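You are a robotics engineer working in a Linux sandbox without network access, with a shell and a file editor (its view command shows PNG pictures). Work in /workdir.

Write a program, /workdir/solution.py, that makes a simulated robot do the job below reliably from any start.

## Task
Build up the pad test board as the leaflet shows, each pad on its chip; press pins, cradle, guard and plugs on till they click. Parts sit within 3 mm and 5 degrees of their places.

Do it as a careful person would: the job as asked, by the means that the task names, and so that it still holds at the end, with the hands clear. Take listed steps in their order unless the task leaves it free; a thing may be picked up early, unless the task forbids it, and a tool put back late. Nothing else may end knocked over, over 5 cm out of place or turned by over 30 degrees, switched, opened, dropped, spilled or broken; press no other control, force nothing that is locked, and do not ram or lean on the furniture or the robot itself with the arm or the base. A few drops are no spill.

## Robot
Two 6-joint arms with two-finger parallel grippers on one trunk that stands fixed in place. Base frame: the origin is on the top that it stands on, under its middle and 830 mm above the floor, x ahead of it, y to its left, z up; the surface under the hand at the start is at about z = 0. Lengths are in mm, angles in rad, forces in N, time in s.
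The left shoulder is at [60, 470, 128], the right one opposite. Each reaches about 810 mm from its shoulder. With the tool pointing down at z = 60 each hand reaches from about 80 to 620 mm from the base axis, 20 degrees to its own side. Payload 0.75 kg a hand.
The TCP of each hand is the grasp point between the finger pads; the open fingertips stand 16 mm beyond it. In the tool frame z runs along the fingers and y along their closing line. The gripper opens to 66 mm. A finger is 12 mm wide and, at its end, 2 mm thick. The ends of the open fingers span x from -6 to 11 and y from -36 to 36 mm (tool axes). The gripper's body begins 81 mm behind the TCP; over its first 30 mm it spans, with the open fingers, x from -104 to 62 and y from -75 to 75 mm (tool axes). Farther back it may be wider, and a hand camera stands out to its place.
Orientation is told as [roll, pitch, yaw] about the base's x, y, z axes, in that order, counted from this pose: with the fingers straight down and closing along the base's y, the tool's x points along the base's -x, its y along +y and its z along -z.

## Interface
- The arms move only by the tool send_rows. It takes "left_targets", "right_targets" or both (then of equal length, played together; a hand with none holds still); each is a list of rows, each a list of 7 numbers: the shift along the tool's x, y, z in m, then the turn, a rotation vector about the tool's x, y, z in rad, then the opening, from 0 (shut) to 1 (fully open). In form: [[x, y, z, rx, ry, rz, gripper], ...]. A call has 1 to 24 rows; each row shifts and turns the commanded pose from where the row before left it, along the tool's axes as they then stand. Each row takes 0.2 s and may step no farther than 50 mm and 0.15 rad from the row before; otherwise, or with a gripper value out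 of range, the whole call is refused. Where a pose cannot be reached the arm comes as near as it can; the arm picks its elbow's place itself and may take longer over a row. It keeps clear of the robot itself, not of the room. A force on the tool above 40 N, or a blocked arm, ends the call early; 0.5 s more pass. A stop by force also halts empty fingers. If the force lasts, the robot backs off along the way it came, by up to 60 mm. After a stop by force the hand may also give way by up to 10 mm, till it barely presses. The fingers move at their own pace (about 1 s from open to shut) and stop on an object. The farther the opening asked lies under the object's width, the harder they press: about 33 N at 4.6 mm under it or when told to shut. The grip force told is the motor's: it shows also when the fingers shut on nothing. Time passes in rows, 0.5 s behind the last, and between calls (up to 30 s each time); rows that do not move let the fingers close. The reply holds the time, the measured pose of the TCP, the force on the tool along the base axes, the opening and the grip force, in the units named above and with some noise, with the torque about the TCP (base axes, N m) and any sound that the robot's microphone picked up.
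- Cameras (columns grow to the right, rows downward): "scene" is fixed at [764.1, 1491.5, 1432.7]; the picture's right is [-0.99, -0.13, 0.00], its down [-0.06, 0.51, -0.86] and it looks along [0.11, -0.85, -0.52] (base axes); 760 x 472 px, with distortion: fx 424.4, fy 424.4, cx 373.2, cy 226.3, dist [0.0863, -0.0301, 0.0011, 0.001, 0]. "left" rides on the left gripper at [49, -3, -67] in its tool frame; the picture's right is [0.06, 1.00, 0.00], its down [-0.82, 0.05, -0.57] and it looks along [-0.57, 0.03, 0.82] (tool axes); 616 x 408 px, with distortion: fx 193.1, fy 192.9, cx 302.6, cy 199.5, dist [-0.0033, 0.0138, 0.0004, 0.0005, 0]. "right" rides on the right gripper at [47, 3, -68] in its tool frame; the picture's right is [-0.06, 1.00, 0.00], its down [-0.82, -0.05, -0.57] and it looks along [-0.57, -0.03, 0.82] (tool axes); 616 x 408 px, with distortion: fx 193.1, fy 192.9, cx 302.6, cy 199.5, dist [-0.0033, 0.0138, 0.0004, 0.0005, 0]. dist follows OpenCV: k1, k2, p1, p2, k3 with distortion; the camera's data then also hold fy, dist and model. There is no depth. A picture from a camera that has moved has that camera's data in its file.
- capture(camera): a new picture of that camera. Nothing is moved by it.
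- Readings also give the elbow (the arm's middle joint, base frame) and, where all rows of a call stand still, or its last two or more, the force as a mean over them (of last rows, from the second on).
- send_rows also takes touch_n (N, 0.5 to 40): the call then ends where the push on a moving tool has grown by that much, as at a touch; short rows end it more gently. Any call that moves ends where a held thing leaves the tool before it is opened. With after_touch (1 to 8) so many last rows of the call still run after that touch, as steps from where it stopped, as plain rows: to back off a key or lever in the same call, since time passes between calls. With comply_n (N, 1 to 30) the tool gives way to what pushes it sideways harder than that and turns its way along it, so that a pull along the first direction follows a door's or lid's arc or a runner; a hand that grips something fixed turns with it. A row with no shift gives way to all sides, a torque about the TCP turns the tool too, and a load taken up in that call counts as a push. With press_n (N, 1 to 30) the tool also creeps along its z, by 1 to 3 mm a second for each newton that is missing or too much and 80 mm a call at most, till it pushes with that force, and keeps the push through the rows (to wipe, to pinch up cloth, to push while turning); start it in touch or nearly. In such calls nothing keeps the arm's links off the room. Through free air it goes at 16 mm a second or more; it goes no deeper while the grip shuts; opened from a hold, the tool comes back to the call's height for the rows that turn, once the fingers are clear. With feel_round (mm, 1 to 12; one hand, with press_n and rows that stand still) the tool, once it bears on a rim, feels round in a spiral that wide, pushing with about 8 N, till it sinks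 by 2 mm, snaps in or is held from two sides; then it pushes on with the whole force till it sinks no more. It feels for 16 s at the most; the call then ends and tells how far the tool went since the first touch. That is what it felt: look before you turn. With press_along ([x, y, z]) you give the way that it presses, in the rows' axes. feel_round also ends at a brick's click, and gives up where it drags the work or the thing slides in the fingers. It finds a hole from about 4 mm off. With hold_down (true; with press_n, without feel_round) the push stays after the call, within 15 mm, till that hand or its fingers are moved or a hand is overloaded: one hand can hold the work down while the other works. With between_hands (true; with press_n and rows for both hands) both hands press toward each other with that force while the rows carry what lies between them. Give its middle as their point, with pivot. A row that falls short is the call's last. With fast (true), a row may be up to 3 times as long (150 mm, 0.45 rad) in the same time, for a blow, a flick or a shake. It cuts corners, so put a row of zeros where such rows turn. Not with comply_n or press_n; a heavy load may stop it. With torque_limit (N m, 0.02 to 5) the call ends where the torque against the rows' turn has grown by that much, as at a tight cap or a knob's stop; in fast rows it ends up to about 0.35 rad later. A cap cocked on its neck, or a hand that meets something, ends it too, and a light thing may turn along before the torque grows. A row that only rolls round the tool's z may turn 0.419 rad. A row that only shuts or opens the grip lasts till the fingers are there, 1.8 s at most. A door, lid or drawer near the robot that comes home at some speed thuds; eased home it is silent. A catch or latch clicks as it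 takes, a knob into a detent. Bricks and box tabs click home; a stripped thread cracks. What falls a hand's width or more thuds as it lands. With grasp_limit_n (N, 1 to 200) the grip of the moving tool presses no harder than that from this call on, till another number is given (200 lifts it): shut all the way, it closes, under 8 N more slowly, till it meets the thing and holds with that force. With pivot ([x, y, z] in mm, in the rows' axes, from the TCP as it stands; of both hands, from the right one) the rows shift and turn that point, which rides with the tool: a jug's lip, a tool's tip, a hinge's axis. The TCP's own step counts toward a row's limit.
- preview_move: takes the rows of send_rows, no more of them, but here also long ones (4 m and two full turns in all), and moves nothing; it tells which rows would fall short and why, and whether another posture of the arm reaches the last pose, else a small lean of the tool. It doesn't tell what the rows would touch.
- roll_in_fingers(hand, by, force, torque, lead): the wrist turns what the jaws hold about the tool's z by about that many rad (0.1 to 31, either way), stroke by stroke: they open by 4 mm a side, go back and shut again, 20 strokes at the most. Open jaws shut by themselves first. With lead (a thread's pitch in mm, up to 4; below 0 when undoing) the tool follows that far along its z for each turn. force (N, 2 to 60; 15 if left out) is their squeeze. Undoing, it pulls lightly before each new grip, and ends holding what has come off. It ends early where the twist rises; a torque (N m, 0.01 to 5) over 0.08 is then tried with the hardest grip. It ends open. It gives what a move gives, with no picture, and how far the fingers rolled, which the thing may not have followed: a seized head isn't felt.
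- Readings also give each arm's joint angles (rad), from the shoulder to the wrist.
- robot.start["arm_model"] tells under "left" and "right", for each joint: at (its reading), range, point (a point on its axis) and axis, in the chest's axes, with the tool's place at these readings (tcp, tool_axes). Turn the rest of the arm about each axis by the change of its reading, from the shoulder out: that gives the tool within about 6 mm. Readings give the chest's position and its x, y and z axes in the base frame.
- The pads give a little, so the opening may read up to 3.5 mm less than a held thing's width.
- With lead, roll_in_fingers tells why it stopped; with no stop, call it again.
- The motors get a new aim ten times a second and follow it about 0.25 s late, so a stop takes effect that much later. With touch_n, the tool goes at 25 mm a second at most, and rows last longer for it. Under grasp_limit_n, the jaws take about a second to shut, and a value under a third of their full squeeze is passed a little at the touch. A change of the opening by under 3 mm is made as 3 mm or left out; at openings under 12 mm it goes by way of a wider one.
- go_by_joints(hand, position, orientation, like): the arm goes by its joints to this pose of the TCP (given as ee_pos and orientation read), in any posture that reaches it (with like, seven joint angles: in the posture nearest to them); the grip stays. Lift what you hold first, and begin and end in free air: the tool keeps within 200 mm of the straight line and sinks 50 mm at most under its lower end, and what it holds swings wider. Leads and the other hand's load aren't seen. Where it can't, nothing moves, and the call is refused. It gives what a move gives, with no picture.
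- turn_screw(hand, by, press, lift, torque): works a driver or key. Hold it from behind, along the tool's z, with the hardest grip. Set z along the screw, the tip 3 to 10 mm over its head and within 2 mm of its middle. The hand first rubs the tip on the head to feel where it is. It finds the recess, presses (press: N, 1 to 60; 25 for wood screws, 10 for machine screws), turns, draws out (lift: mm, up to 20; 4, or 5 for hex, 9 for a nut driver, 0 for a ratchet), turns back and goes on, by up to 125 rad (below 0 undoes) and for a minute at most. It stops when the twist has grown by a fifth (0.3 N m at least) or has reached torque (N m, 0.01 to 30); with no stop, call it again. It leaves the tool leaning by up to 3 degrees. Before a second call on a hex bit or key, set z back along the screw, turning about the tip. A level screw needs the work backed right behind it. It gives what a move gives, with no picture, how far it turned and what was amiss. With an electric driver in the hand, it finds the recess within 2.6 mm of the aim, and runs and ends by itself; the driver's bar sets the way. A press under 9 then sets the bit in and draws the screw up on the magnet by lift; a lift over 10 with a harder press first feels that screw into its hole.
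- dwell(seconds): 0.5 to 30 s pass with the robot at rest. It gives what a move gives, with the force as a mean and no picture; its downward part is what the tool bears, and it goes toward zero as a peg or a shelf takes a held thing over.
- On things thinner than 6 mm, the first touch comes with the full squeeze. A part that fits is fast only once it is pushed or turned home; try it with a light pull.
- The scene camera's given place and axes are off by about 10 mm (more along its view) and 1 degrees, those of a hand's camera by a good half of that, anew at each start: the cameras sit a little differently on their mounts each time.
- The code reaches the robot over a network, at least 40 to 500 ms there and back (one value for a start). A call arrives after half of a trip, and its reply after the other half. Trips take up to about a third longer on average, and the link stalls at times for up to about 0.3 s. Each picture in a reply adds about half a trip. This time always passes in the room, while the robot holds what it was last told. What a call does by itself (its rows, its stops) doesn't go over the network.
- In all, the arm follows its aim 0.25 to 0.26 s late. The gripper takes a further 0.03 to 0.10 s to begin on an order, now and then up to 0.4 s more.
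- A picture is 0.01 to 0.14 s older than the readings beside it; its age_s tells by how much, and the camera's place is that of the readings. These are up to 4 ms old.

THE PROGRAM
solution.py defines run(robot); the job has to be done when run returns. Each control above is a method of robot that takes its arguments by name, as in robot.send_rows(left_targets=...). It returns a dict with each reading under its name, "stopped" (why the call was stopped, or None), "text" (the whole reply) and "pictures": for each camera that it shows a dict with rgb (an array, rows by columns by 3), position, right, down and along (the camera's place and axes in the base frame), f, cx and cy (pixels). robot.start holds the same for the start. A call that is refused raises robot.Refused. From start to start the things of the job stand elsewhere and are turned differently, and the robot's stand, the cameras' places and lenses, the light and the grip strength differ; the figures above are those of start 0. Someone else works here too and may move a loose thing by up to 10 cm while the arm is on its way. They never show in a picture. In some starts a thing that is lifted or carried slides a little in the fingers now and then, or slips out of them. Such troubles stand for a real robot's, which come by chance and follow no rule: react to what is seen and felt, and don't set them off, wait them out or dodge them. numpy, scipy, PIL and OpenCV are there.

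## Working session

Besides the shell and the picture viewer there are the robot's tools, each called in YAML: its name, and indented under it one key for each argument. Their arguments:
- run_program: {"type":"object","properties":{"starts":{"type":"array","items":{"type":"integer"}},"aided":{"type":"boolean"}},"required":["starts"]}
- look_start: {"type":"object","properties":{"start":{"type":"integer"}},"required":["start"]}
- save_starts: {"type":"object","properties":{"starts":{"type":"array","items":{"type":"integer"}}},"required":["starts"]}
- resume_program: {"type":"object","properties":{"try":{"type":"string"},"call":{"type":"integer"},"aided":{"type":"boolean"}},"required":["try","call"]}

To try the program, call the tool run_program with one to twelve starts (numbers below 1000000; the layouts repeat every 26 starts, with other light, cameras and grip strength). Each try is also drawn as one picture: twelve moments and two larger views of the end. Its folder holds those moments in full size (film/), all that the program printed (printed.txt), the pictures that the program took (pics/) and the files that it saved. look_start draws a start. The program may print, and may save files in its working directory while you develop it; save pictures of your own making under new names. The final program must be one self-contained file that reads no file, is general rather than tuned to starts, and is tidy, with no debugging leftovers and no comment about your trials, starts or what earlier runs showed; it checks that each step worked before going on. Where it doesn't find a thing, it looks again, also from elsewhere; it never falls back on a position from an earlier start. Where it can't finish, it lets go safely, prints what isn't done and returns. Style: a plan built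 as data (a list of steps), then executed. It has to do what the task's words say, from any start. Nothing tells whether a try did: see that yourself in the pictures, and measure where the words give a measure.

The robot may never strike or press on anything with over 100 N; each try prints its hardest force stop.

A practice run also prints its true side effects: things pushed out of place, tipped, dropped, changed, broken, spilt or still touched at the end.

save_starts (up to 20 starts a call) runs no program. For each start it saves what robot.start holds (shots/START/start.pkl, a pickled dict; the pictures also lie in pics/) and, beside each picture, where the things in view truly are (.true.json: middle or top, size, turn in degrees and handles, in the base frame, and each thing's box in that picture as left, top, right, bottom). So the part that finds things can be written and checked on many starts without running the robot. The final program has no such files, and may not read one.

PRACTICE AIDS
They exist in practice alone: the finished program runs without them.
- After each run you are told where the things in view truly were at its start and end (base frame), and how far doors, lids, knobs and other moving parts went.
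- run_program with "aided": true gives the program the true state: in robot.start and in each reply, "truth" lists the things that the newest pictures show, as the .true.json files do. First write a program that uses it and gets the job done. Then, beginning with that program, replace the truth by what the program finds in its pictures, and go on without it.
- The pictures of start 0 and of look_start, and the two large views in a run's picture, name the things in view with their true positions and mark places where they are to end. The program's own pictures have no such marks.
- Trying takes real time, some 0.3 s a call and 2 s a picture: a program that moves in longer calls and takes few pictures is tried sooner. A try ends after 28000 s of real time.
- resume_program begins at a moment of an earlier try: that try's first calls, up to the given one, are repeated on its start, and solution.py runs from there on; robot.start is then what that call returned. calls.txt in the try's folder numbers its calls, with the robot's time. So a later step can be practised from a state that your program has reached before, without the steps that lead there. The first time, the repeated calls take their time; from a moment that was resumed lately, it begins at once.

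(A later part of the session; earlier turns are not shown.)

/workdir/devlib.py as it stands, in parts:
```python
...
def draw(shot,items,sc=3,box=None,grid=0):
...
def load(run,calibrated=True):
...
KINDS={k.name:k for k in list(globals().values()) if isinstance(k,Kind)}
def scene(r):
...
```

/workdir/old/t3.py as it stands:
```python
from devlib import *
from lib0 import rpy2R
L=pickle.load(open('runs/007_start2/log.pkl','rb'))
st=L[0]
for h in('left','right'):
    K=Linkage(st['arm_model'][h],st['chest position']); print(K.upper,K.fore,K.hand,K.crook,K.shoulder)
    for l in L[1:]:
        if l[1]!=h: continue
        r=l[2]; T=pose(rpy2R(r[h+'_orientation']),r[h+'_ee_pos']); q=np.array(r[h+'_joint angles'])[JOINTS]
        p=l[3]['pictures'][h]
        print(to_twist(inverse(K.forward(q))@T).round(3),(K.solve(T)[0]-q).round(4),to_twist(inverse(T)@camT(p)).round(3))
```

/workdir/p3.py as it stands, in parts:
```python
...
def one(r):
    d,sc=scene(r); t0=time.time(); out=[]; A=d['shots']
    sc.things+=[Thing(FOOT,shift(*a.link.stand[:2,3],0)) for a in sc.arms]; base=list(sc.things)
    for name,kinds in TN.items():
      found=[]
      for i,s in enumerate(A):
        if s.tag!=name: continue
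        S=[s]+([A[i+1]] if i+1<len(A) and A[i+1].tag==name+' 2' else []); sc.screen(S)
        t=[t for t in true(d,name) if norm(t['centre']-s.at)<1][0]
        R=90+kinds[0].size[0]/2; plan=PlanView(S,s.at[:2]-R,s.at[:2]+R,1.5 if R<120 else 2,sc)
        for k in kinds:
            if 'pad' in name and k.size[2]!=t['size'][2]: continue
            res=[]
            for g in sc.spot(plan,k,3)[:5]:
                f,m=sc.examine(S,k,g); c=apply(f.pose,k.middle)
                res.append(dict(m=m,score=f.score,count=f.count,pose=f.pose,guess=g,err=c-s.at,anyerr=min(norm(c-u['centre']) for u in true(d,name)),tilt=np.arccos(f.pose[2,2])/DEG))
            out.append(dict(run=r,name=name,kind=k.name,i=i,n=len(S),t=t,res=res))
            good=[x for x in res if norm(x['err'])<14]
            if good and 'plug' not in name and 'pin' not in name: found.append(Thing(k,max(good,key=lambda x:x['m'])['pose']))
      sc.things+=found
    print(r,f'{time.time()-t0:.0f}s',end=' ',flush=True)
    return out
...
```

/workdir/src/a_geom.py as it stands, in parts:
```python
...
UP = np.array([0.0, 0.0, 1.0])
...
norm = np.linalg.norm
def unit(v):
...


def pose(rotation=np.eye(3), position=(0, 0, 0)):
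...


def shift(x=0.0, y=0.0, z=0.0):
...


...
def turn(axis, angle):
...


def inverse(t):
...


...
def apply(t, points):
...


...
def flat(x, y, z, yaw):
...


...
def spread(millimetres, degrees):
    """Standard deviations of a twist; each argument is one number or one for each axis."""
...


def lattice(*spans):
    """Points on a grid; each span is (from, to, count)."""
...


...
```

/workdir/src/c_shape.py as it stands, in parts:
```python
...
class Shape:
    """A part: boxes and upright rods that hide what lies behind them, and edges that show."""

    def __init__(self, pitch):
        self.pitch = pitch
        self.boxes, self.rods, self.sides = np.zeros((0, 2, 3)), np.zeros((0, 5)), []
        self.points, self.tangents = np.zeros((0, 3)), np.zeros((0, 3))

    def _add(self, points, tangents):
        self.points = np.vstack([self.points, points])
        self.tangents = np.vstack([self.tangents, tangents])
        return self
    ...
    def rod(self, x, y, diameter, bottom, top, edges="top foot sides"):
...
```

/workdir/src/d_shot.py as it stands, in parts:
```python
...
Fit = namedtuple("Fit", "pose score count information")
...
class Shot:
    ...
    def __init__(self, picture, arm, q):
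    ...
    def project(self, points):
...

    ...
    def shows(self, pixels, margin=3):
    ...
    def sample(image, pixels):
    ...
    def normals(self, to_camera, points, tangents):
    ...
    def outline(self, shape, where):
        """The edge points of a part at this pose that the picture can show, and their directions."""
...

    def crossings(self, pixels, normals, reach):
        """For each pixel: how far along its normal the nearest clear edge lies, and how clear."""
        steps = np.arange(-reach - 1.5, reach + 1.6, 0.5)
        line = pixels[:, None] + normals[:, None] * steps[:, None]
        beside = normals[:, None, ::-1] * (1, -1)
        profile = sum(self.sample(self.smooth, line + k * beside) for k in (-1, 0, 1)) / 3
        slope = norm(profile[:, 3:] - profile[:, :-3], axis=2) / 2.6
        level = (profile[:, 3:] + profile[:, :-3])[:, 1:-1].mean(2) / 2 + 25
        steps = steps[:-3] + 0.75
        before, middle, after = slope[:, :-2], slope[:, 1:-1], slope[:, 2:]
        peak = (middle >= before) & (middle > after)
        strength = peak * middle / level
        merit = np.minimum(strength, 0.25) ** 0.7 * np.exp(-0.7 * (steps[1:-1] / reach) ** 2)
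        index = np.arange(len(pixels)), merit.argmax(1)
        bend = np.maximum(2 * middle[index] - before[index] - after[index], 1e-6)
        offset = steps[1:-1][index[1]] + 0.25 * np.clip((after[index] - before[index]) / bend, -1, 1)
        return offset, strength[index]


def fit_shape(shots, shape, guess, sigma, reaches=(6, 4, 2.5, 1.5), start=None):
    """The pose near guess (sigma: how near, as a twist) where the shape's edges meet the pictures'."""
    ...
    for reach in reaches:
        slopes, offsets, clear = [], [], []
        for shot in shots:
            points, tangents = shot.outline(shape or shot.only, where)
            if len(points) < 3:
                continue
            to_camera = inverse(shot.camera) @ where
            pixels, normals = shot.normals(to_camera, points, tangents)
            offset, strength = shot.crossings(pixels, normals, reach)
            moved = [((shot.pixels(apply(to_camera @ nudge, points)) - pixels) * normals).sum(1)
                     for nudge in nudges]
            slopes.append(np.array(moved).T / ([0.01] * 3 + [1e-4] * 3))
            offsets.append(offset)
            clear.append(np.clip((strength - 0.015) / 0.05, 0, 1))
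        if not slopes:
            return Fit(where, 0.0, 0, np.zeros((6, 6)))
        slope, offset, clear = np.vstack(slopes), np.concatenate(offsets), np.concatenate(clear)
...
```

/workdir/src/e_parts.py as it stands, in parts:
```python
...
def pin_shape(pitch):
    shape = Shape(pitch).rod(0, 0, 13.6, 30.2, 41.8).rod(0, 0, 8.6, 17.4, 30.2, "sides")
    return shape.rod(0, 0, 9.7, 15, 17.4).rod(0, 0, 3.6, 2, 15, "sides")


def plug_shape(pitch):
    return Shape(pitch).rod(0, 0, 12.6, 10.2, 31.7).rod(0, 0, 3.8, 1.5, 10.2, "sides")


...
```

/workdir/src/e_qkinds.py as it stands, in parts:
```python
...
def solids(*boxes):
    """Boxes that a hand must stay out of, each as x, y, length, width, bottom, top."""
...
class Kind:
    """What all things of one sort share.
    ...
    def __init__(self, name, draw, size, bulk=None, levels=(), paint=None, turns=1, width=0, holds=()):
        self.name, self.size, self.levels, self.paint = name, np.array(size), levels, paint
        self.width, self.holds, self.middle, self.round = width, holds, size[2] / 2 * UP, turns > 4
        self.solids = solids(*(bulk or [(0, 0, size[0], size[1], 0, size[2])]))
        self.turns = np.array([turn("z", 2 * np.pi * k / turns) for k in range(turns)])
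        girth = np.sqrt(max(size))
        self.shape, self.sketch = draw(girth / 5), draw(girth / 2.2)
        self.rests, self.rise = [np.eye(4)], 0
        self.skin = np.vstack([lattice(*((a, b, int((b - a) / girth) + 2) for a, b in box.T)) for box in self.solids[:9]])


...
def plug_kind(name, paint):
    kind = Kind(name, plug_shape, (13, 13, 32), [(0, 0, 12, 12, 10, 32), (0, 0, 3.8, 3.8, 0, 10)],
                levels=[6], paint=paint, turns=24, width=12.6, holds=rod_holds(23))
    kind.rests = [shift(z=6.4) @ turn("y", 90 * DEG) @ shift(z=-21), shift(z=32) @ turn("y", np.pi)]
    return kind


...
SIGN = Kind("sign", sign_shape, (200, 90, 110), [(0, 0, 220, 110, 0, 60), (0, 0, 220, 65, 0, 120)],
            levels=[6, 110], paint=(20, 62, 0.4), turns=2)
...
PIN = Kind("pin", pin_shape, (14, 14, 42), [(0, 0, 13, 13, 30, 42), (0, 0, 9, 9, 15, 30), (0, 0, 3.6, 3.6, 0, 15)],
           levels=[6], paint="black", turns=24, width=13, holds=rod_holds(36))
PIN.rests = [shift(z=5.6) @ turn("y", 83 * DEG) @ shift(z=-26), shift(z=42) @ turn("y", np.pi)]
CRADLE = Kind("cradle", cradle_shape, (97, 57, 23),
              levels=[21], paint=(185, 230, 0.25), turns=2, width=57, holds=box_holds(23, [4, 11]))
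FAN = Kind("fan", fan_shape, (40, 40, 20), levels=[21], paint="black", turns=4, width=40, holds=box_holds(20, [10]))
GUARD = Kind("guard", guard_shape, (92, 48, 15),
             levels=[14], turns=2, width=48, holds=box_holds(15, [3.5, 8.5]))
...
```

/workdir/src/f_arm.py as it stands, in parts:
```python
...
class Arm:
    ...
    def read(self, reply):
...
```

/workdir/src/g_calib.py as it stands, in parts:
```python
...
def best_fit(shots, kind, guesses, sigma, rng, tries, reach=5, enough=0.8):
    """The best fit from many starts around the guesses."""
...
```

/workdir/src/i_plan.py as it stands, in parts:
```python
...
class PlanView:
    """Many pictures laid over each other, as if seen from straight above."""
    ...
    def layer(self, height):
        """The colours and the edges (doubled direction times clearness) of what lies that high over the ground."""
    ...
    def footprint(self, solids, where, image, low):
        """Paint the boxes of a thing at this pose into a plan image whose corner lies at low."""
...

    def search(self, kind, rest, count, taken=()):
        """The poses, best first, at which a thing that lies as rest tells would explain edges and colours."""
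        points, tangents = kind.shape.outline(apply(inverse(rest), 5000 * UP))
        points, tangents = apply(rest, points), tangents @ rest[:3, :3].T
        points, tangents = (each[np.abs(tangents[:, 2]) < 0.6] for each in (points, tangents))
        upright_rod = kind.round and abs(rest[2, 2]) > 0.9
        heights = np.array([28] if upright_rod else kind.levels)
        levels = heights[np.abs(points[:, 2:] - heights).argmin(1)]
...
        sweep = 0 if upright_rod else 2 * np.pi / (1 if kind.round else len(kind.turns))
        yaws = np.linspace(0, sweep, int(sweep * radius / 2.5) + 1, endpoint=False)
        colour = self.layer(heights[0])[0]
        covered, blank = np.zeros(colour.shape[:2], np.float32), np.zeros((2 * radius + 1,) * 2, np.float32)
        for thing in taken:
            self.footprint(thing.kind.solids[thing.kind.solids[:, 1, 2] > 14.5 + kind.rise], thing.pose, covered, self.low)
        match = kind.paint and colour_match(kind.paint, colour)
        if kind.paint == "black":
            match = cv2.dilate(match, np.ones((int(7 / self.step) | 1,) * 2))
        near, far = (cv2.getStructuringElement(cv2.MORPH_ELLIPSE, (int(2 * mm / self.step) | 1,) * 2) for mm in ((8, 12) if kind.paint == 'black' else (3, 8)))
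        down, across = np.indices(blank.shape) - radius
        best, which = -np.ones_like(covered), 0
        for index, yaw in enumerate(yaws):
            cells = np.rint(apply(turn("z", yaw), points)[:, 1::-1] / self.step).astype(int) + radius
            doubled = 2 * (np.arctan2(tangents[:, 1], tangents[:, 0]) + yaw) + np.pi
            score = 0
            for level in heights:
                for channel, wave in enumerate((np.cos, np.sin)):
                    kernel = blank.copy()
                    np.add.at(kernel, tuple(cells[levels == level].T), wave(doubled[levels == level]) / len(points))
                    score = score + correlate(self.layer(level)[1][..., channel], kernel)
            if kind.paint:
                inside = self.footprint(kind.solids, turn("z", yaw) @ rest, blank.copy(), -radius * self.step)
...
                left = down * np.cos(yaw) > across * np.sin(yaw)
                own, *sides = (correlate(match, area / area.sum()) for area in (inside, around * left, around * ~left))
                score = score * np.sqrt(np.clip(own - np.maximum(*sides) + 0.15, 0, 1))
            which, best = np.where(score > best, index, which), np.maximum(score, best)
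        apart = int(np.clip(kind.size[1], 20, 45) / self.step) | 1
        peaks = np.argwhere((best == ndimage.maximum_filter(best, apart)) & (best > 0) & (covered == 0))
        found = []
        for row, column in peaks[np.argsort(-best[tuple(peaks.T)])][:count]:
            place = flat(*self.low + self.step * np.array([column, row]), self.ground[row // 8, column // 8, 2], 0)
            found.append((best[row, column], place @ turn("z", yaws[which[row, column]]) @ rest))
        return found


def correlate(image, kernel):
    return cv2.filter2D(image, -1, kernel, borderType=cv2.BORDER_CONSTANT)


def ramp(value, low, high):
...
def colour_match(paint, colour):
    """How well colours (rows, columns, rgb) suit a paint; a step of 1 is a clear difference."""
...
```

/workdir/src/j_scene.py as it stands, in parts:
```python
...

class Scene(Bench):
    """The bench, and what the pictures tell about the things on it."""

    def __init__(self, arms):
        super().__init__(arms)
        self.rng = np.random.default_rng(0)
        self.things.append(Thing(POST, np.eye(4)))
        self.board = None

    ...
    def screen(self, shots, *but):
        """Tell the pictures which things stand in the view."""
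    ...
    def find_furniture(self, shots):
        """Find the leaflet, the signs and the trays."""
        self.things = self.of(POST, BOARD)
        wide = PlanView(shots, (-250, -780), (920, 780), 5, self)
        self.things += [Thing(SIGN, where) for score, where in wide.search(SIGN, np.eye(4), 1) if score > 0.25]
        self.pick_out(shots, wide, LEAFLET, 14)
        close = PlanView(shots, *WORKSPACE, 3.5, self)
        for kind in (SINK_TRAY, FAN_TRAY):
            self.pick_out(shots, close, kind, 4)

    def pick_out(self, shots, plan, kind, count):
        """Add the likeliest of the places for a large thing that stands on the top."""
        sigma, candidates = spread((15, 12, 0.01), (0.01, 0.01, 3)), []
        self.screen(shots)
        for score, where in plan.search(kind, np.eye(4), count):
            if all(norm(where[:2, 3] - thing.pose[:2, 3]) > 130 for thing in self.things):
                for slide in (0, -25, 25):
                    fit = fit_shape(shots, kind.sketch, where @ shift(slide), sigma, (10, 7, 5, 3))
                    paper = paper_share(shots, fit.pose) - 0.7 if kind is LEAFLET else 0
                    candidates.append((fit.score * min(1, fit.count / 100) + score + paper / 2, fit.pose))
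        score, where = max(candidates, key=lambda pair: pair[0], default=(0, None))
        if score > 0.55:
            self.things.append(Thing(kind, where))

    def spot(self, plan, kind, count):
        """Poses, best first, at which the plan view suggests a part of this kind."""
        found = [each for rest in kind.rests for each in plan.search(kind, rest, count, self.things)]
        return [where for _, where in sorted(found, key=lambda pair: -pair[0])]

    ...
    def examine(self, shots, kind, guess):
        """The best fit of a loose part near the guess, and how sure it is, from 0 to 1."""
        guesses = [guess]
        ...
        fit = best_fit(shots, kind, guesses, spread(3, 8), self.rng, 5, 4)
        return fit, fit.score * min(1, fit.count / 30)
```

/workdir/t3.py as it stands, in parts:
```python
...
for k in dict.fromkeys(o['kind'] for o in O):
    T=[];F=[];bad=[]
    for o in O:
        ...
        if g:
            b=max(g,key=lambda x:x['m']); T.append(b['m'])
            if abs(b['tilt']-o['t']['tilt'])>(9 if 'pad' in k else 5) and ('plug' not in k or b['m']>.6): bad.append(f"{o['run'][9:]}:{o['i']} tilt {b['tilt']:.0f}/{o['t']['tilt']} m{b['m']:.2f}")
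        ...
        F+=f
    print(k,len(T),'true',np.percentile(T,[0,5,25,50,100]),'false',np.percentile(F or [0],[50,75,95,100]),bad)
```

View /workdir/v/a.png

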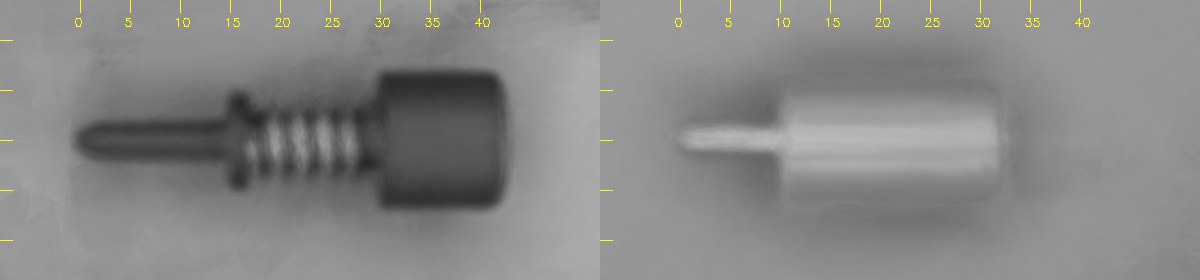

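```bash
cd /workdir; python - <<'E'
s=open('src/e_parts.py').read()
s=s.replace('''    shape = Shape(pitch).rod(0, 0, 13.6, 30.2, 41.8).rod(0, 0, 8.6, 17.4, 30.2, "sides")
    return shape.rod(0, 0, 9.7, 15, 17.4).rod(0, 0, 3.6, 2, 15, "sides")''','''    shape = Shape(pitch, dark=True).rod(0, 0, 13.7, 30.1, 41.8).rod(0, 0, 7, 17, 30.1, "")
    return shape.rod(0, 0, 9.8, 14.9, 17, "foot sides").rod(0, 0, 4, 1.5, 14.9, "sides")''')
open('src/e_parts.py','w').write(s)
s=open('src/c_shape.py').read()
s=s.replace('''    def __init__(self, pitch):
        self.pitch = pitch''','''    def __init__(self, pitch, dark=False):
        self.pitch, self.dark = pitch, dark''')
open('src/c_shape.py','w').write(s)
s=open('src/d_shot.py').read()
s=s.replace('''    def crossings(self, pixels, normals, reach):
        """For each pixel: how far along its normal the nearest clear edge lies, and how clear."""''','''    def crossings(self, pixels, normals, reach, rising):
        """For each pixel: how far along its normal the nearest clear edge lies, and how clear.

        Where rising is set, only an edge from dark to light counts."""''')
s=s.replace('''        slope = norm(profile[:, 3:] - profile[:, :-3], axis=2) / 2.6
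''','''        change = profile[:, 3:] - profile[:, :-3]
        slope = norm(change, axis=2) / 2.6 * (~rising[:, None] | (change.sum(2) > 0))
''')
s=s.replace('''            offset, strength = shot.crossings(pixels, normals, reach)''','''            rising = (shape or shot.only).dark & (np.abs(tangents[:, 2]) > 0.9)
            offset, strength = shot.crossings(pixels, normals, reach, rising)''')
open('src/d_shot.py','w').write(s)
E
cat > t.py <<'E'
from devlib import *
O=pickle.load(open('v/close.pkl','rb'))
o=[o for o in O if o['kind']=='pin'][2]; d,sc=scene(o['run']); s=d['shots'][o['i']]; w=max(o['res'],key=lambda x:x['m'])['pose']
p,t=s.outline(PIN.shape,w); px,n=s.normals(inverse(s.camera)@w,p,t); k=abs(t[:,2])>.9
print(np.sign(((px-s.project(apply(w,p*(0,0,1))))*n).sum(1))[k])
E
python t.py
```

```text
[1. 1. 1. 1. 1. 1. 1. 1. 1. 1. 1. 1. 1. 1. 1. 1. 1. 1. 1. 1. 1. 1. 1. 1. 1. 1. 1. 1. 1. 1. 1. 1. 1. 1. 1. 1. 1. 1. 1. 1.]
```

```bash
cd /workdir; python - <<'E'
s=open('src/j_scene.py').read()
s=s.replace('''        return fit, fit.score * min(1, fit.count / 30)
''','''        return fit, fit.score * min(1, fit.count / 30) * ramp(paint_seen(shots, kind, fit.pose), -0.2, 0.5)
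''')
s=s.replace('''class Scene(Bench):''','''def paint_seen(shots, kind, where):
    """How well the pictures show a part's paint at its spots, and not at its foils."""
    if not kind.paint:
        return 1.0
    levels = []
    for points in (kind.spots, kind.foils):
        values = [colour_match(kind.paint, shot.sample(shot.smooth, pixels)[None])[0][shot.shows(pixels)]
                  for shot in shots if len(points) for pixels in [shot.project(apply(where, points))]]
        values = np.concatenate(values or [[]])
        levels.append(values.mean() if len(values) else 0.0)
    return levels[0] - levels[1]


class Scene(Bench):''')
open('src/j_scene.py','w').write(s)
s=open('src/e_qkinds.py').read()
s=s.replace("        self.rests, self.rise = [np.eye(4)], 0\n","        self.rests, self.rise, self.spots, self.foils = [np.eye(4)], 0, [self.middle], []\n")
s=s.replace("    kind.rests = [shift(z=6.4)","""    kind.spots = np.outer((15, 21, 27), UP)
    if paint == "white":
        kind.foils = np.array([apply(about, (9, 0, 9)) for about in kind.turns[::3]])
    kind.rests = [shift(z=6.4)""")
s=s.replace("CRADLE = Kind","PIN.spots, PIN.foils = np.outer((6, 9, 12, 33, 36, 39), UP), np.outer(range(19, 28), UP)\nCRADLE = Kind")
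s=s.replace("FAN = Kind","CRADLE.spots = lattice((-45, 45, 3), (-25, 25, 2), (23, 23, 1))\nFAN = Kind")
s=s.replace("GUARD = Kind","FAN.spots, FAN.foils = lattice((-16, 16, 2), (-16, 16, 2), (20, 20, 1)), lattice((-3, 3, 2), (-3, 3, 2), (20, 20, 1))\nGUARD = Kind")
open('src/e_qkinds.py','w').write(s)
s=open('p3.py').read()
s=s.replace("dict(m=m,","dict(m=m,paint=paint_seen(S,k,f.pose),").replace("np.arccos(f.pose[2,2])","np.arccos(np.clip(f.pose[2,2],-1,1))")
open('p3.py','w').write(s)
s=open('t3.py').read()
s=s.replace("T=[];F=[];bad=[]","T=[];F=[];bad=[];P=[]").replace("T.append(b['m'])","T.append(b['m']); P.append(b['paint'])").replace("'false',","'paint',np.percentile(P,[0,5,25,50,70,100]),'false',")
open('t3.py','w').write(s)
E
OMP_NUM_THREADS=1 python p3.py >/dev/null; echo; python t3.py
```

```text
heat sink 23 true [0.68 0.72 0.76 0.82 0.91] paint [1. 1. 1. 1. 1. 1.] false [0.18 0.24 0.31 0.42] []
cradle 23 true [0.41 0.76 0.81 0.86 0.92] paint [0.96 0.98 1.   1.   1.   1.  ] false [0.43 0.47 0.58 0.64] ['20:50 tilt 12/0 m0.41']
guard 22 true [0.75 0.75 0.83 0.9  0.96] paint [1. 1. 1. 1. 1. 1.] false [0.14 0.19 0.25 0.31] ['17:52 MISS t7']
fan 46 true [0.67 0.69 0.73 0.76 0.84] paint [1.24 1.51 2.02 2.18 2.21 2.46] false [0.   0.06 0.16 0.41] []
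pin 83 true [0.   0.36 0.56 0.67 0.88] paint [-0.42  0.26  0.5   0.62  0.75  1.26] false [0.13 0.25 0.4  0.54] ['0:58 MISS t0', '0:69 MISS t114', '5:58 MISS t82', '5:66 tilt 94/105 m0.53', '8:57 tilt 76/82 m0.62', '9:42 tilt 89/95 m0.51', '10:57 tilt 79/95 m0.52', '10:59 tilt 174/95 m0.23', '11:64 MISS t0', '13:38 tilt 74/83 m0.40', '13:68 MISS t105', '20:68 tilt 65/72 m0.58', '21:58 MISS t0', '25:70 MISS t112', '32:58 tilt 89/95 m0.53', '42:64 MISS t0']
pink pad 23 true [0.25 0.72 0.87 0.89 0.94] paint [0.  0.5 1.  1.  1.  1. ] false [0.08 0.15 0.32 0.41] []
blue pad 23 true [0.78 0.8  0.82 0.86 0.92] paint [1. 1. 1. 1. 1. 1.] false [0.06 0.11 0.3  0.35] ['23:68 tilt 11/0 m0.81']
yellow pad 23 true [0.83 0.84 0.86 0.88 0.93] paint [1. 1. 1. 1. 1. 1.] false [0.15 0.16 0.24 0.26] ['11:56 tilt 10/0 m0.86']
red plug 68 true [0.17 0.2  0.22 0.23 0.89] paint [0. 0. 0. 0. 1. 1.] false [0.11 0.14 0.21 0.59] ['5:38 tilt 51/127 m0.82', '15:51 tilt 72/90 m0.63', '19:54 tilt 91/99 m0.73', '32:46 tilt 85/90 m0.77']
white plug 21 true [0.17 0.54 0.73 0.77 0.87] paint [0.43 0.56 1.07 1.38 1.8  3.45] false [0.23 0.36 0.59 0.88] ['4:49 tilt 97/90 m0.79', '14:70 tilt 84/90 m0.77', '19:66 tilt 79/90 m0.64', '42:38 tilt 96/90 m0.82']
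orange plug 67 true [0.17 0.2  0.22 0.23 0.88] paint [0. 0. 0. 0. 1. 1.] false [0.1  0.14 0.22 0.62] []
```

```bash
cd /workdir; cat > t2.py <<'E'
from devlib import *
import sys
O=pickle.load(open('v/close.pkl','rb')); ims=[]; last=None
for a in sys.argv[1:]:
    n,i,*kk=a.split(':'); o=[o for o in O if o['run'][9:]==n and o['i']==int(i) and (not kk or o['kind'].startswith(kk[0]))][0]
    if n!=last: d,sc=scene(o['run']); last=n
    s=d['shots'][o['i']]; k=KINDS[o['kind']]; c=s.project(s.at); R=int(30+k.size[0]*.5)
    box=(int(c[0])-R,int(c[1])-R,int(c[0])+R,int(c[1])+R)
    if box[1]<0: box=(box[0],0,box[2],2*R)
    g=[x for x in o['res'] if norm(x['err'])<14]; x=max(g,key=lambda x:x['m']) if g else min(o['res'],key=lambda x:norm(x['err'])) if o['res'] else None
    im=draw(s,[(k.shape,x['pose'])],3,box); im=cv2.resize(np.uint8(255*(im/255.)**.7),(240,240))
    cv2.putText(im,a+(f" n{o['n']} m{x['m']:.2f} p{x['paint']:.2f}" if x else ''),(3,14),0,.45,(255,255,0)); ims.append(im)
while len(ims)%5: ims.append(ims[0]*0)
cv2.imwrite('v/a.png',np.vstack([np.hstack(ims[i:i+5]) for i in range(0,len(ims),5)])[...,::-1])
E
python - <<'E'
import pickle,numpy as np
O=pickle.load(open('/workdir/v/close.pkl','rb'))
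for o in O:
    g=[x for x in o['res'] if np.linalg.norm(x['err'])<14]
    if g and o['kind'] in('pink pad','white plug','pin') and max(x['m'] for x in g)<(.42 if o['kind']=='pin' else .6): print(o['run'],o['i'],o['kind'],max(x['m'] for x in g))
    if o['kind']=='white plug':
        for x in o['res']:
            if x['anyerr']>16 and x['m']>.55: print('F',o['run'],o['i'],x['m'],x['tilt'],x['pose'][:3,3].round())
E
OMP_NUM_THREADS=1 python t2.py 0:69 5:58 10:59 13:38 13:68 25:70 20:50 17:52 5:38:red 10:57
```

```text
F 018_start0 40 0.78228074 98.64182712272867 [187. 264.  10.]
F 018_start0 52 0.6058372 94.47324088169366 [310.  70.   9.]
019_start1 54 pin 0.40612304
F 019_start1 44 0.7651131 94.81928482653929 [360. 147.  17.]
F 019_start2 56 0.6163632 94.84886894263013 [ 158. -235.   14.]
F 019_start4 40 0.57290727 87.29030404254377 [593. 398.  13.]
F 019_start4 47 0.6409044 91.78593795462673 [549. 355.  10.]
019_start5 54 pin 0.40271038
F 019_start5 38 0.58488923 95.82820689523409 [486. 132.  12.]
019_start8 58 pin 0.0
F 019_start8 44 0.67376876 97.25528293852705 [341. 145.  14.]
019_start9 38 pin 0.300356
019_start10 59 pin 0.22629498
F 019_start12 48 0.863373 98.34254354679643 [348.  95.  11.]
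018_start13 38 pin 0.3978373
F 018_start13 52 0.8825401 101.55993789771746 [585. 119.  11.]
018_start14 54 pin 0.17882033
F 018_start15 51 0.6030609 97.09875528425798 [685. 208.  10.]
F 018_start15 51 0.6857888 100.93117080196657 [693. 218.  11.]
018_start17 68 pink pad 0.24948245
F 018_start23 42 0.57383823 93.56733587639138 [575. 393.  10.]
018_start23 46 white plug 0.16828191
F 018_start23 46 0.64268905 87.92166201021116 [661. 424.  12.]
F 018_start23 56 0.80371416 94.78612273825613 [756. 317.  11.]
F 018_start23 56 0.6697994 98.78686667734496 [667. 199.   9.]
018_start25 46 white plug 0.5448456
F 018_start25 50 0.6216254 94.05536566311166 [608. 120.   9.]
018_start42 56 pin 0.35469994
F 018_start42 38 0.59116083 98.91233057246082 [ 87. 267.  10.]
```

View /workdir/v/a.png

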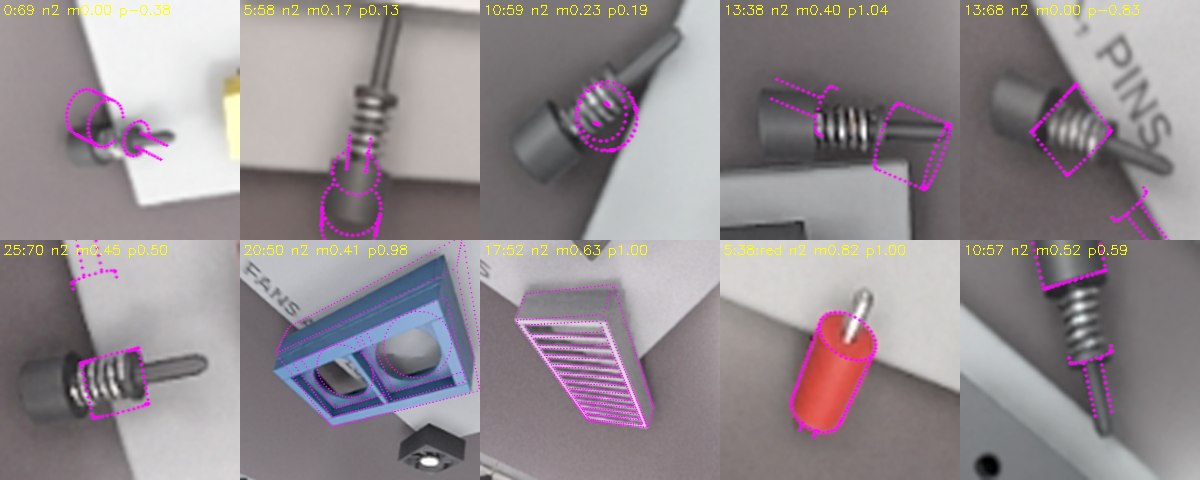

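```bash
cd /workdir; python - <<'E'
s=open('src/i_plan.py').read()
i=s.index("        match = kind.paint and"); j=s.index("        best, which = -np")
s=s[:i]+'''        if kind.paint:
            slopes = gradient(cv2.GaussianBlur(colour_match(kind.paint, colour), (0, 0), 0.7)) * (1 - covered)
            slopes /= np.sqrt(np.square(slopes).sum(0) + np.square(self.gt * self.step))
'''+s[j:]
i=s.index("                around = cv2.dilate"); j=s.index("            which, best = np.where")
s=s[:i]+'''                normals = gradient(inside)
                fits = sum(map(correlate, slopes, normals / norm(normals, axis=0).sum()))
                score = np.maximum(score, 0) ** self.pw * np.maximum(fits, 0) ** (1 - self.pw)
'''+s[j:]
s=s.replace('''def correlate(''','''def gradient(image):
    return np.array([cv2.Sobel(image, -1, k, 1 - k, scale=1 / 8) for k in (1, 0)])


def correlate(''')
s=s.replace("        return found\n","        return found\n    gt, pw = 0.05, 0.3\n").replace(".max() + 14) / self.step",".max() + 6) / self.step")
open('src/i_plan.py','w').write(s)
s=open('p4.py').read()
s=s.replace(s[s.index("V=["):s.index("def one")],"V=[dict(),dict(pw=0),dict(pw=.6),dict(gt=.025),dict(gt=.1),dict(gt=.2)]\n")
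open('p4.py','w').write(s)
E
OMP_NUM_THREADS=1 python p4.py
```

```text
[0.   0.   0.46 0.52 0.58] [0.49 0.53 0.58 0.67] 0.79 {}
[0.   0.   0.   0.61 0.69] [0.62 0.66 0.72 0.8 ] 0.7 {'pw': 0}
[0.   0.39 0.41 0.46 0.53] [0.43 0.46 0.52 0.58] 0.85 {'pw': 0.6}
[0.   0.   0.26 0.53 0.6 ] [0.53 0.57 0.61 0.7 ] 0.75 {'gt': 0.025}
[0.   0.08 0.4  0.46 0.54] [0.45 0.48 0.53 0.6 ] 0.77 {'gt': 0.1}
[0.   0.   0.28 0.38 0.46] [0.38 0.41 0.46 0.52] 0.74 {'gt': 0.2}
[0.   0.14 0.43 0.48 0.56] [0.47 0.5  0.54 0.54] 0.81 {}
[0.   0.56 0.6  0.63 0.71] [0.63 0.67 0.69 0.7 ] 0.7 {'pw': 0}
[0.   0.   0.33 0.4  0.46] [0.39 0.41 0.46 0.47] 0.74 {'pw': 0.6}
[0.   0.   0.47 0.52 0.59] [0.53 0.55 0.59 0.59] 0.7 {'gt': 0.025}
[0.   0.   0.36 0.42 0.48] [0.41 0.44 0.47 0.47] 0.77 {'gt': 0.1}
[0.   0.   0.16 0.32 0.38] [0.32 0.34 0.37 0.38] 0.73 {'gt': 0.2}
```

```bash
cd /workdir; python - <<'E'
s=open('src/i_plan.py').read()
s=s.replace('''                fits = sum(map(correlate, slopes, normals / norm(normals, axis=0).sum()))
''','''                left = down * np.cos(yaw) > across * np.sin(yaw)
                fits = np.minimum(*(sum(map(correlate, slopes, normals * half / norm(normals * half, axis=0).sum()))
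                                    for half in (left, ~left)))
''').replace("        if kind.paint:\n            slopes","        down, across = np.indices(blank.shape) - radius\n        if kind.paint:\n            slopes")
open('src/i_plan.py','w').write(s)
E
OMP_NUM_THREADS=1 python p4.py
```

```text
[0.   0.   0.39 0.47 0.54] [0.42 0.47 0.52 0.66] 0.84 {}
[0.   0.   0.   0.56 0.66] [0.54 0.61 0.66 0.79] 0.72 {'pw': 0}
[0.   0.35 0.38 0.42 0.49] [0.37 0.41 0.48 0.57] 0.89 {'pw': 0.6}
[0.   0.   0.21 0.49 0.57] [0.48 0.52 0.57 0.7 ] 0.77 {'gt': 0.025}
[0.   0.   0.3  0.4  0.48] [0.35 0.39 0.47 0.57] 0.85 {'gt': 0.1}
[0.   0.   0.22 0.32 0.4 ] [0.29 0.32 0.38 0.44] 0.8 {'gt': 0.2}
[0.   0.34 0.39 0.44 0.52] [0.42 0.45 0.46 0.5 ] 0.82 {}
[0.   0.42 0.53 0.59 0.64] [0.54 0.59 0.61 0.61] 0.84 {'pw': 0}
[0.   0.   0.29 0.36 0.43] [0.36 0.38 0.41 0.44] 0.75 {'pw': 0.6}
[0.   0.   0.4  0.48 0.56] [0.49 0.51 0.55 0.58] 0.7 {'gt': 0.025}
[0.   0.31 0.32 0.36 0.45] [0.32 0.37 0.39 0.4 ] 0.84 {'gt': 0.1}
[0.   0.21 0.24 0.27 0.33] [0.22 0.28 0.31 0.32] 0.83 {'gt': 0.2}
```

```bash
cd /workdir; python - <<'E'
s=open('src/i_plan.py').read()
i=s.index("    def search"); j=s.index("def gradient"); k=s.index("def correlate")
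s=s[:i]+'''    def search(self, kind, rest, taken):
        """Scores and poses at which a thing that lies as rest tells would explain the edges and colours."""
        points, tangents = kind.shape.outline(apply(inverse(rest), 5000 * UP))
        points, tangents = apply(rest, points), tangents @ rest[:3, :3].T
        points, tangents = (each[np.abs(tangents[:, 2]) < 0.6] for each in (points, tangents))
        upright_rod = kind.round and abs(rest[2, 2]) > 0.9
        heights = np.array([28] if upright_rod else kind.levels)
        levels = heights[np.abs(points[:, 2:] - heights).argmin(1)]
        radius = int((norm(points[:, :2], axis=1).max() + 14) / self.step)
        sweep = 0 if upright_rod else 2 * np.pi / (1 if kind.round else len(kind.turns))
        colour = self.layer(heights[0])[0]
        covered, blank = np.zeros(colour.shape[:2], np.float32), np.zeros((2 * radius + 1,) * 2, np.float32)
        for thing in taken:
            self.footprint(thing.kind.solids[thing.kind.solids[:, 1, 2] > 14.5 + kind.rise], thing.pose, covered, self.low)
        if kind.paint:
            black = kind.paint == "black"
            match = cv2.dilate(colour_match(kind.paint, colour), self.disc(3.5 * black))
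            near, far = self.disc(8 if black else 3), self.disc(12 if black else 8)
        down, across = np.indices(blank.shape) - radius
        found = []
        for yaw in np.linspace(0, sweep, int(sweep * radius / 3) + 1, endpoint=False):
            cells = np.rint(apply(turn("z", yaw), points)[:, 1::-1] / self.step).astype(int) + radius
            doubled = 2 * (np.arctan2(tangents[:, 1], tangents[:, 0]) + yaw) + np.pi
            score = 0
            for level in heights:
                for channel, wave in enumerate((np.cos, np.sin)):
                    kernel = blank.copy()
                    np.add.at(kernel, tuple(cells[levels == level].T), wave(doubled[levels == level]) / len(points))
                    score = score + correlate(self.layer(level)[1][..., channel], kernel)
            if kind.paint:
                inside = self.footprint(kind.solids, turn("z", yaw) @ rest, blank.copy(), -radius * self.step)
                around = cv2.dilate(inside, far) - cv2.dilate(inside, near)
                left = down * np.cos(yaw) > across * np.sin(yaw)
                own, *sides = (correlate(match, area / area.sum()) for area in (inside, around * left, around * ~left))
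                score *= np.sqrt(np.clip(own - np.maximum(*sides) + 0.15, 0, 1))
            peaks = np.argwhere((score == cv2.dilate(score, np.ones((5, 5)))) & (score > 0.05) & (covered == 0))
            for row, column in peaks[np.argsort(-score[tuple(peaks.T)])[:12]]:
                x, y = self.low + self.step * np.array([column, row])
                found.append((score[row, column], flat(x, y, self.ground[row // 8, column // 8, 2], yaw) @ rest))
        return found

    def disc(self, radius):
        return cv2.getStructuringElement(cv2.MORPH_ELLIPSE, (int(2 * radius / self.step) | 1,) * 2)

    def suggest(self, kind, taken, count, apart, lever=0):
        """The best scores and poses for a kind that differ by more than apart mm, at lever mm from the middle."""
        found = [each for rest in kind.rests for each in self.search(kind, rest, taken)]
        return distinct(found, kind.middle + lever * np.vstack([np.eye(3), -np.eye(3)]), apart, count)


def distinct(found, points, apart, count):
    """The best of the scored poses that carry the points to different places."""
    kept, places = [], np.zeros((0, len(points), 3))
    for score, where in sorted(found, key=lambda pair: -pair[0]):
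        place = apply(where, points)
        if len(kept) < count and (norm(places - place, axis=2).max(1) > apart).all():
            kept, places = kept + [(score, where)], np.vstack([places, [place]])
    return kept


'''+s[k:]
open('src/i_plan.py','w').write(s)
s=open('src/j_scene.py').read()
s=s.replace("wide.search(SIGN, np.eye(4), 1)","wide.suggest(SIGN, (), 1, 0)").replace("plan.search(kind, np.eye(4), count)","plan.suggest(kind, (), count, 30)")
i=s.index("    def spot(")
s=s[:i]+'''    def leanings(self, kind, guess, eye):
        """Poses of a lying rod that look like the guess from eye, with either end on or off a tray."""
        if not kind.round or abs(guess[2, 2]) > 0.9:
            return [guess]
        ends = apply(guess, [(0, 0, 0), (0, 0, kind.size[2] - 7)])
        poses = []
        for rise in ((0, 0), (12, -4), (-6, 3)):
            tip, head = ends + (eye - ends) * (rise / (eye - ends)[:, 2])[:, None]
            axis = unit(head - tip)
            across = unit(np.cross(axis, -UP))
            poses.append(pose(np.c_[np.cross(across, axis), across, axis], head - axis * (kind.size[2] - 7)))
        return poses

    def merit(self, shots, kind, fit):
        """How sure it is, from 0 to 1, that a loose part lies where the fit puts it."""
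        points = apply(fit.pose, kind.skin)
        afloat = abs((points[:, 2] - self.level(points)).min()) - 4 * kind.rise
        doubts = min(1, fit.count / 30) * ramp(afloat, 30, 5) * ramp(paint_seen(shots, kind, fit.pose), -0.2, 0.5)
        return fit.score * doubts

    def recognise(self, shots, kind, around, reach, but=()):
        """The merits and poses, best first, of the parts of a kind that close pictures show around a place."""
        others = [thing for thing in self.things if thing not in but]
        reach += max(kind.size) / 2
        plan = PlanView(self.screen(shots, *but), around[:2] - reach, around[:2] + reach, 1 + max(kind.size) / 120, self)
        eye, sigma = np.mean([shot.camera[:3, 3] for shot in shots], 0), spread(4, 8)
        fits = [fit_shape(shots, kind.sketch, start, sigma, (5, 4, 3, 2))
                for _, guess in plan.suggest(kind, others, 30 if kind.round else 6, 5, 15)
                for start in self.leanings(kind, guess, eye)]
        ranked = [(self.merit(shots, kind, fit) * fit.count ** 0.3, fit.pose) for fit in fits]
        fits = [best_fit(shots, kind, [where], sigma / 2, self.rng, 4, 3)
                for _, where in distinct(ranked, kind.middle + 15 * np.eye(3), 4, 8 if kind.round else 3)]
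        return distinct([(self.merit(shots, kind, fit), fit.pose) for fit in fits], [kind.middle], kind.width, 4)
'''
open('src/j_scene.py','w').write(s)
s=open('src/d_shot.py').read()
s=s.replace('''    def crossings(self, pixels, normals, reach, rising):''','''    def crossings(self, pixels, normals, reach, sense):''').replace("Where rising is set, only an edge from dark to light counts.","Where sense is not 0, only an edge that grows lighter (1) or darker (-1) counts.")
s=s.replace("(~rising[:, None] | (change.sum(2) > 0))","(sense[:, None] * change.sum(2) >= 0)").replace("rising = (shape or shot.only).dark & (np.abs(tangents[:, 2]) > 0.9)","sense = -(shape or shot.only).tone * (np.abs(tangents[:, 2]) > 0.9)").replace("reach, rising)","reach, sense)")
open('src/d_shot.py','w').write(s)
s=open('src/c_shape.py').read()
s=s.replace("dark=False","tone=0").replace("self.pitch, self.dark = pitch, dark","self.pitch, self.tone = pitch, tone").replace('''and edges that show."""''','''and edges that show.

    tone is -1 for rods that are darker than all around them, 1 for lighter ones."""''')
open('src/c_shape.py','w').write(s)
s=open('src/e_parts.py').read()
s=s.replace("dark=True","tone=-1").replace("def plug_shape(pitch):\n    return Shape(pitch)","def plug_shape(pitch, tone):\n    return Shape(pitch, tone)")
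open('src/e_parts.py','w').write(s)
s=open('src/e_qkinds.py').read()
s=s.replace('''Kind(name, plug_shape, (13, 13, 32), [(0, 0, 12, 12, 10, 32), (0, 0, 3.8, 3.8, 0, 10)],''','''Kind(name, lambda pitch: plug_shape(pitch, int(paint == "white")), (13, 13, 32),
                [(0, 0, 12, 12, 10, 32), (0, 0, 3.8, 3.8, 0, 10)],''')
open('src/e_qkinds.py','w').write(s)
s=open('p3.py').read()
i=s.index("        R=90+"); j=s.index("        for k in kinds"); s=s[:i]+s[j:]
s=s.replace('''            for g in sc.spot(plan,k,3)[:5]:
                f,m=sc.examine(S,k,g); c=apply(f.pose,k.middle)''','''            for m,w in sc.recognise(S,k,s.at,90):
                f=Fit(w,m,0,0); g=w; c=apply(f.pose,k.middle)''')
open('p3.py','w').write(s)
E
time OMP_NUM_THREADS=1 python p3.py >/dev/null; echo; python t3.py
```

```text
heat sink 22 true [0.39 0.42 0.75 0.81 0.91] paint [1. 1. 1. 1. 1. 1.] false [0. 0. 0. 0.] ['20:56 MISS t0']
cradle 23 true [0.76 0.76 0.82 0.87 0.92] paint [0.96 1.   1.   1.   1.   1.  ] false [0. 0. 0. 0.] []
guard 23 true [0.7  0.77 0.87 0.9  0.96] paint [1. 1. 1. 1. 1. 1.] false [0. 0. 0. 0.] []
fan 46 true [0.66 0.69 0.73 0.76 0.82] paint [1.24 1.52 2.02 2.18 2.21 2.47] false [0. 0. 0. 0.] ['0:48 tilt 8/0 m0.68']
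pin 86 true [0.34 0.43 0.57 0.7  0.88] paint [0.26 0.34 0.53 0.63 0.74 1.55] false [0.42 0.5  0.6  0.68] ['0:58 MISS t0', '0:69 tilt 64/114 m0.36', '7:38 tilt 90/95 m0.60', '8:58 tilt 103/96 m0.40', '10:55 tilt 111/82 m0.39', '10:57 tilt 75/95 m0.48', '11:54 tilt 84/96 m0.57', '11:64 MISS t0', '13:38 tilt 68/83 m0.43', '13:68 MISS t105', '19:48 tilt 72/82 m0.50', '21:58 MISS t0', '32:58 tilt 89/95 m0.53', '42:64 MISS t0']
pink pad 23 true [0.25 0.72 0.87 0.89 0.95] paint [0.  0.5 1.  1.  1.  1. ] false [0.11 0.11 0.11 0.11] ['10:69 tilt 9/0 m0.89']
blue pad 23 true [0.78 0.8  0.83 0.85 0.91] paint [1. 1. 1. 1. 1. 1.] false [0.27 0.27 0.27 0.27] ['23:68 tilt 11/0 m0.81']
yellow pad 23 true [0.83 0.84 0.86 0.89 0.93] paint [1. 1. 1. 1. 1. 1.] false [0. 0. 0. 0.] ['11:56 tilt 10/0 m0.86']
red plug 59 true [0.17 0.2  0.22 0.24 0.9 ] paint [0. 0. 0. 0. 1. 1.] false [0.16 0.18 0.31 0.33] ['5:38 tilt 50/127 m0.83', '19:54 tilt 92/99 m0.72']
white plug 27 true [0.33 0.4  0.69 0.74 0.87] paint [0.51 0.62 1.17 1.4  1.77 3.46] false [0.4  0.49 0.62 0.81] ['1:44 tilt 85/90 m0.77', '4:49 tilt 97/90 m0.79', '12:38 tilt 97/90 m0.79', '14:70 tilt 84/90 m0.76', '42:38 tilt 97/90 m0.77']
orange plug 59 true [0.17 0.19 0.22 0.24 0.88] paint [0. 0. 0. 0. 1. 1.] false [0.16 0.18 0.6  0.63] ['14:66 tilt 85/90 m0.82']
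real	7m31.060s
user	14m20.752s
sys	0m0.766s
```

```bash
cd /workdir; cat > t4.py <<'E'
from devlib import *
O=pickle.load(open('v/close.pkl','rb')); ims=[]; last=None; L=[]
for k,n in(('pin',10),('white plug',5),('orange plug',1)):
    L+=sorted([(x['m'],o,x) for o in O if o['kind']==k for x in o['res'] if x['anyerr']>16],key=lambda a:-a[0])[:n]
for o in O:
    if o['kind'] in('heat sink','pink pad') and o['res'] and o['res'][0]['m']<.5: L.append((0,o,o['res'][0]))
for m,o,x in L[:20]:
    d,sc=scene(o['run']); s=d['shots'][o['i']]; k=KINDS[o['kind']]; c=s.project(apply(x['pose'],k.middle)); R=int(35+k.size[0]*.5)
    if not s.shows(c): s=d['shots'][o['i']+1]; c=s.project(apply(x['pose'],k.middle))
    c=np.clip(c,R,(616-R,408-R)); box=(int(c[0])-R,int(c[1])-R,int(c[0])+R,int(c[1])+R)
    im=draw(s,[(k.shape,x['pose'])],3,box); im=cv2.resize(np.uint8(255*(im/255.)**.7),(240,240))
    cv2.putText(im,f"{o['run'][9:]}:{o['i']} {k.name[:3]} n{o['n']} m{x['m']:.2f} p{x['paint']:.2f}",(3,14),0,.45,(255,255,0)); ims.append(im)
while len(ims)%5: ims.append(ims[0]*0)
cv2.imwrite('v/a.png',np.vstack([np.hstack(ims[i:i+5]) for i in range(0,len(ims),5)])[...,::-1])
E
OMP_NUM_THREADS=1 python t4.py
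```

```text
(no output)
```

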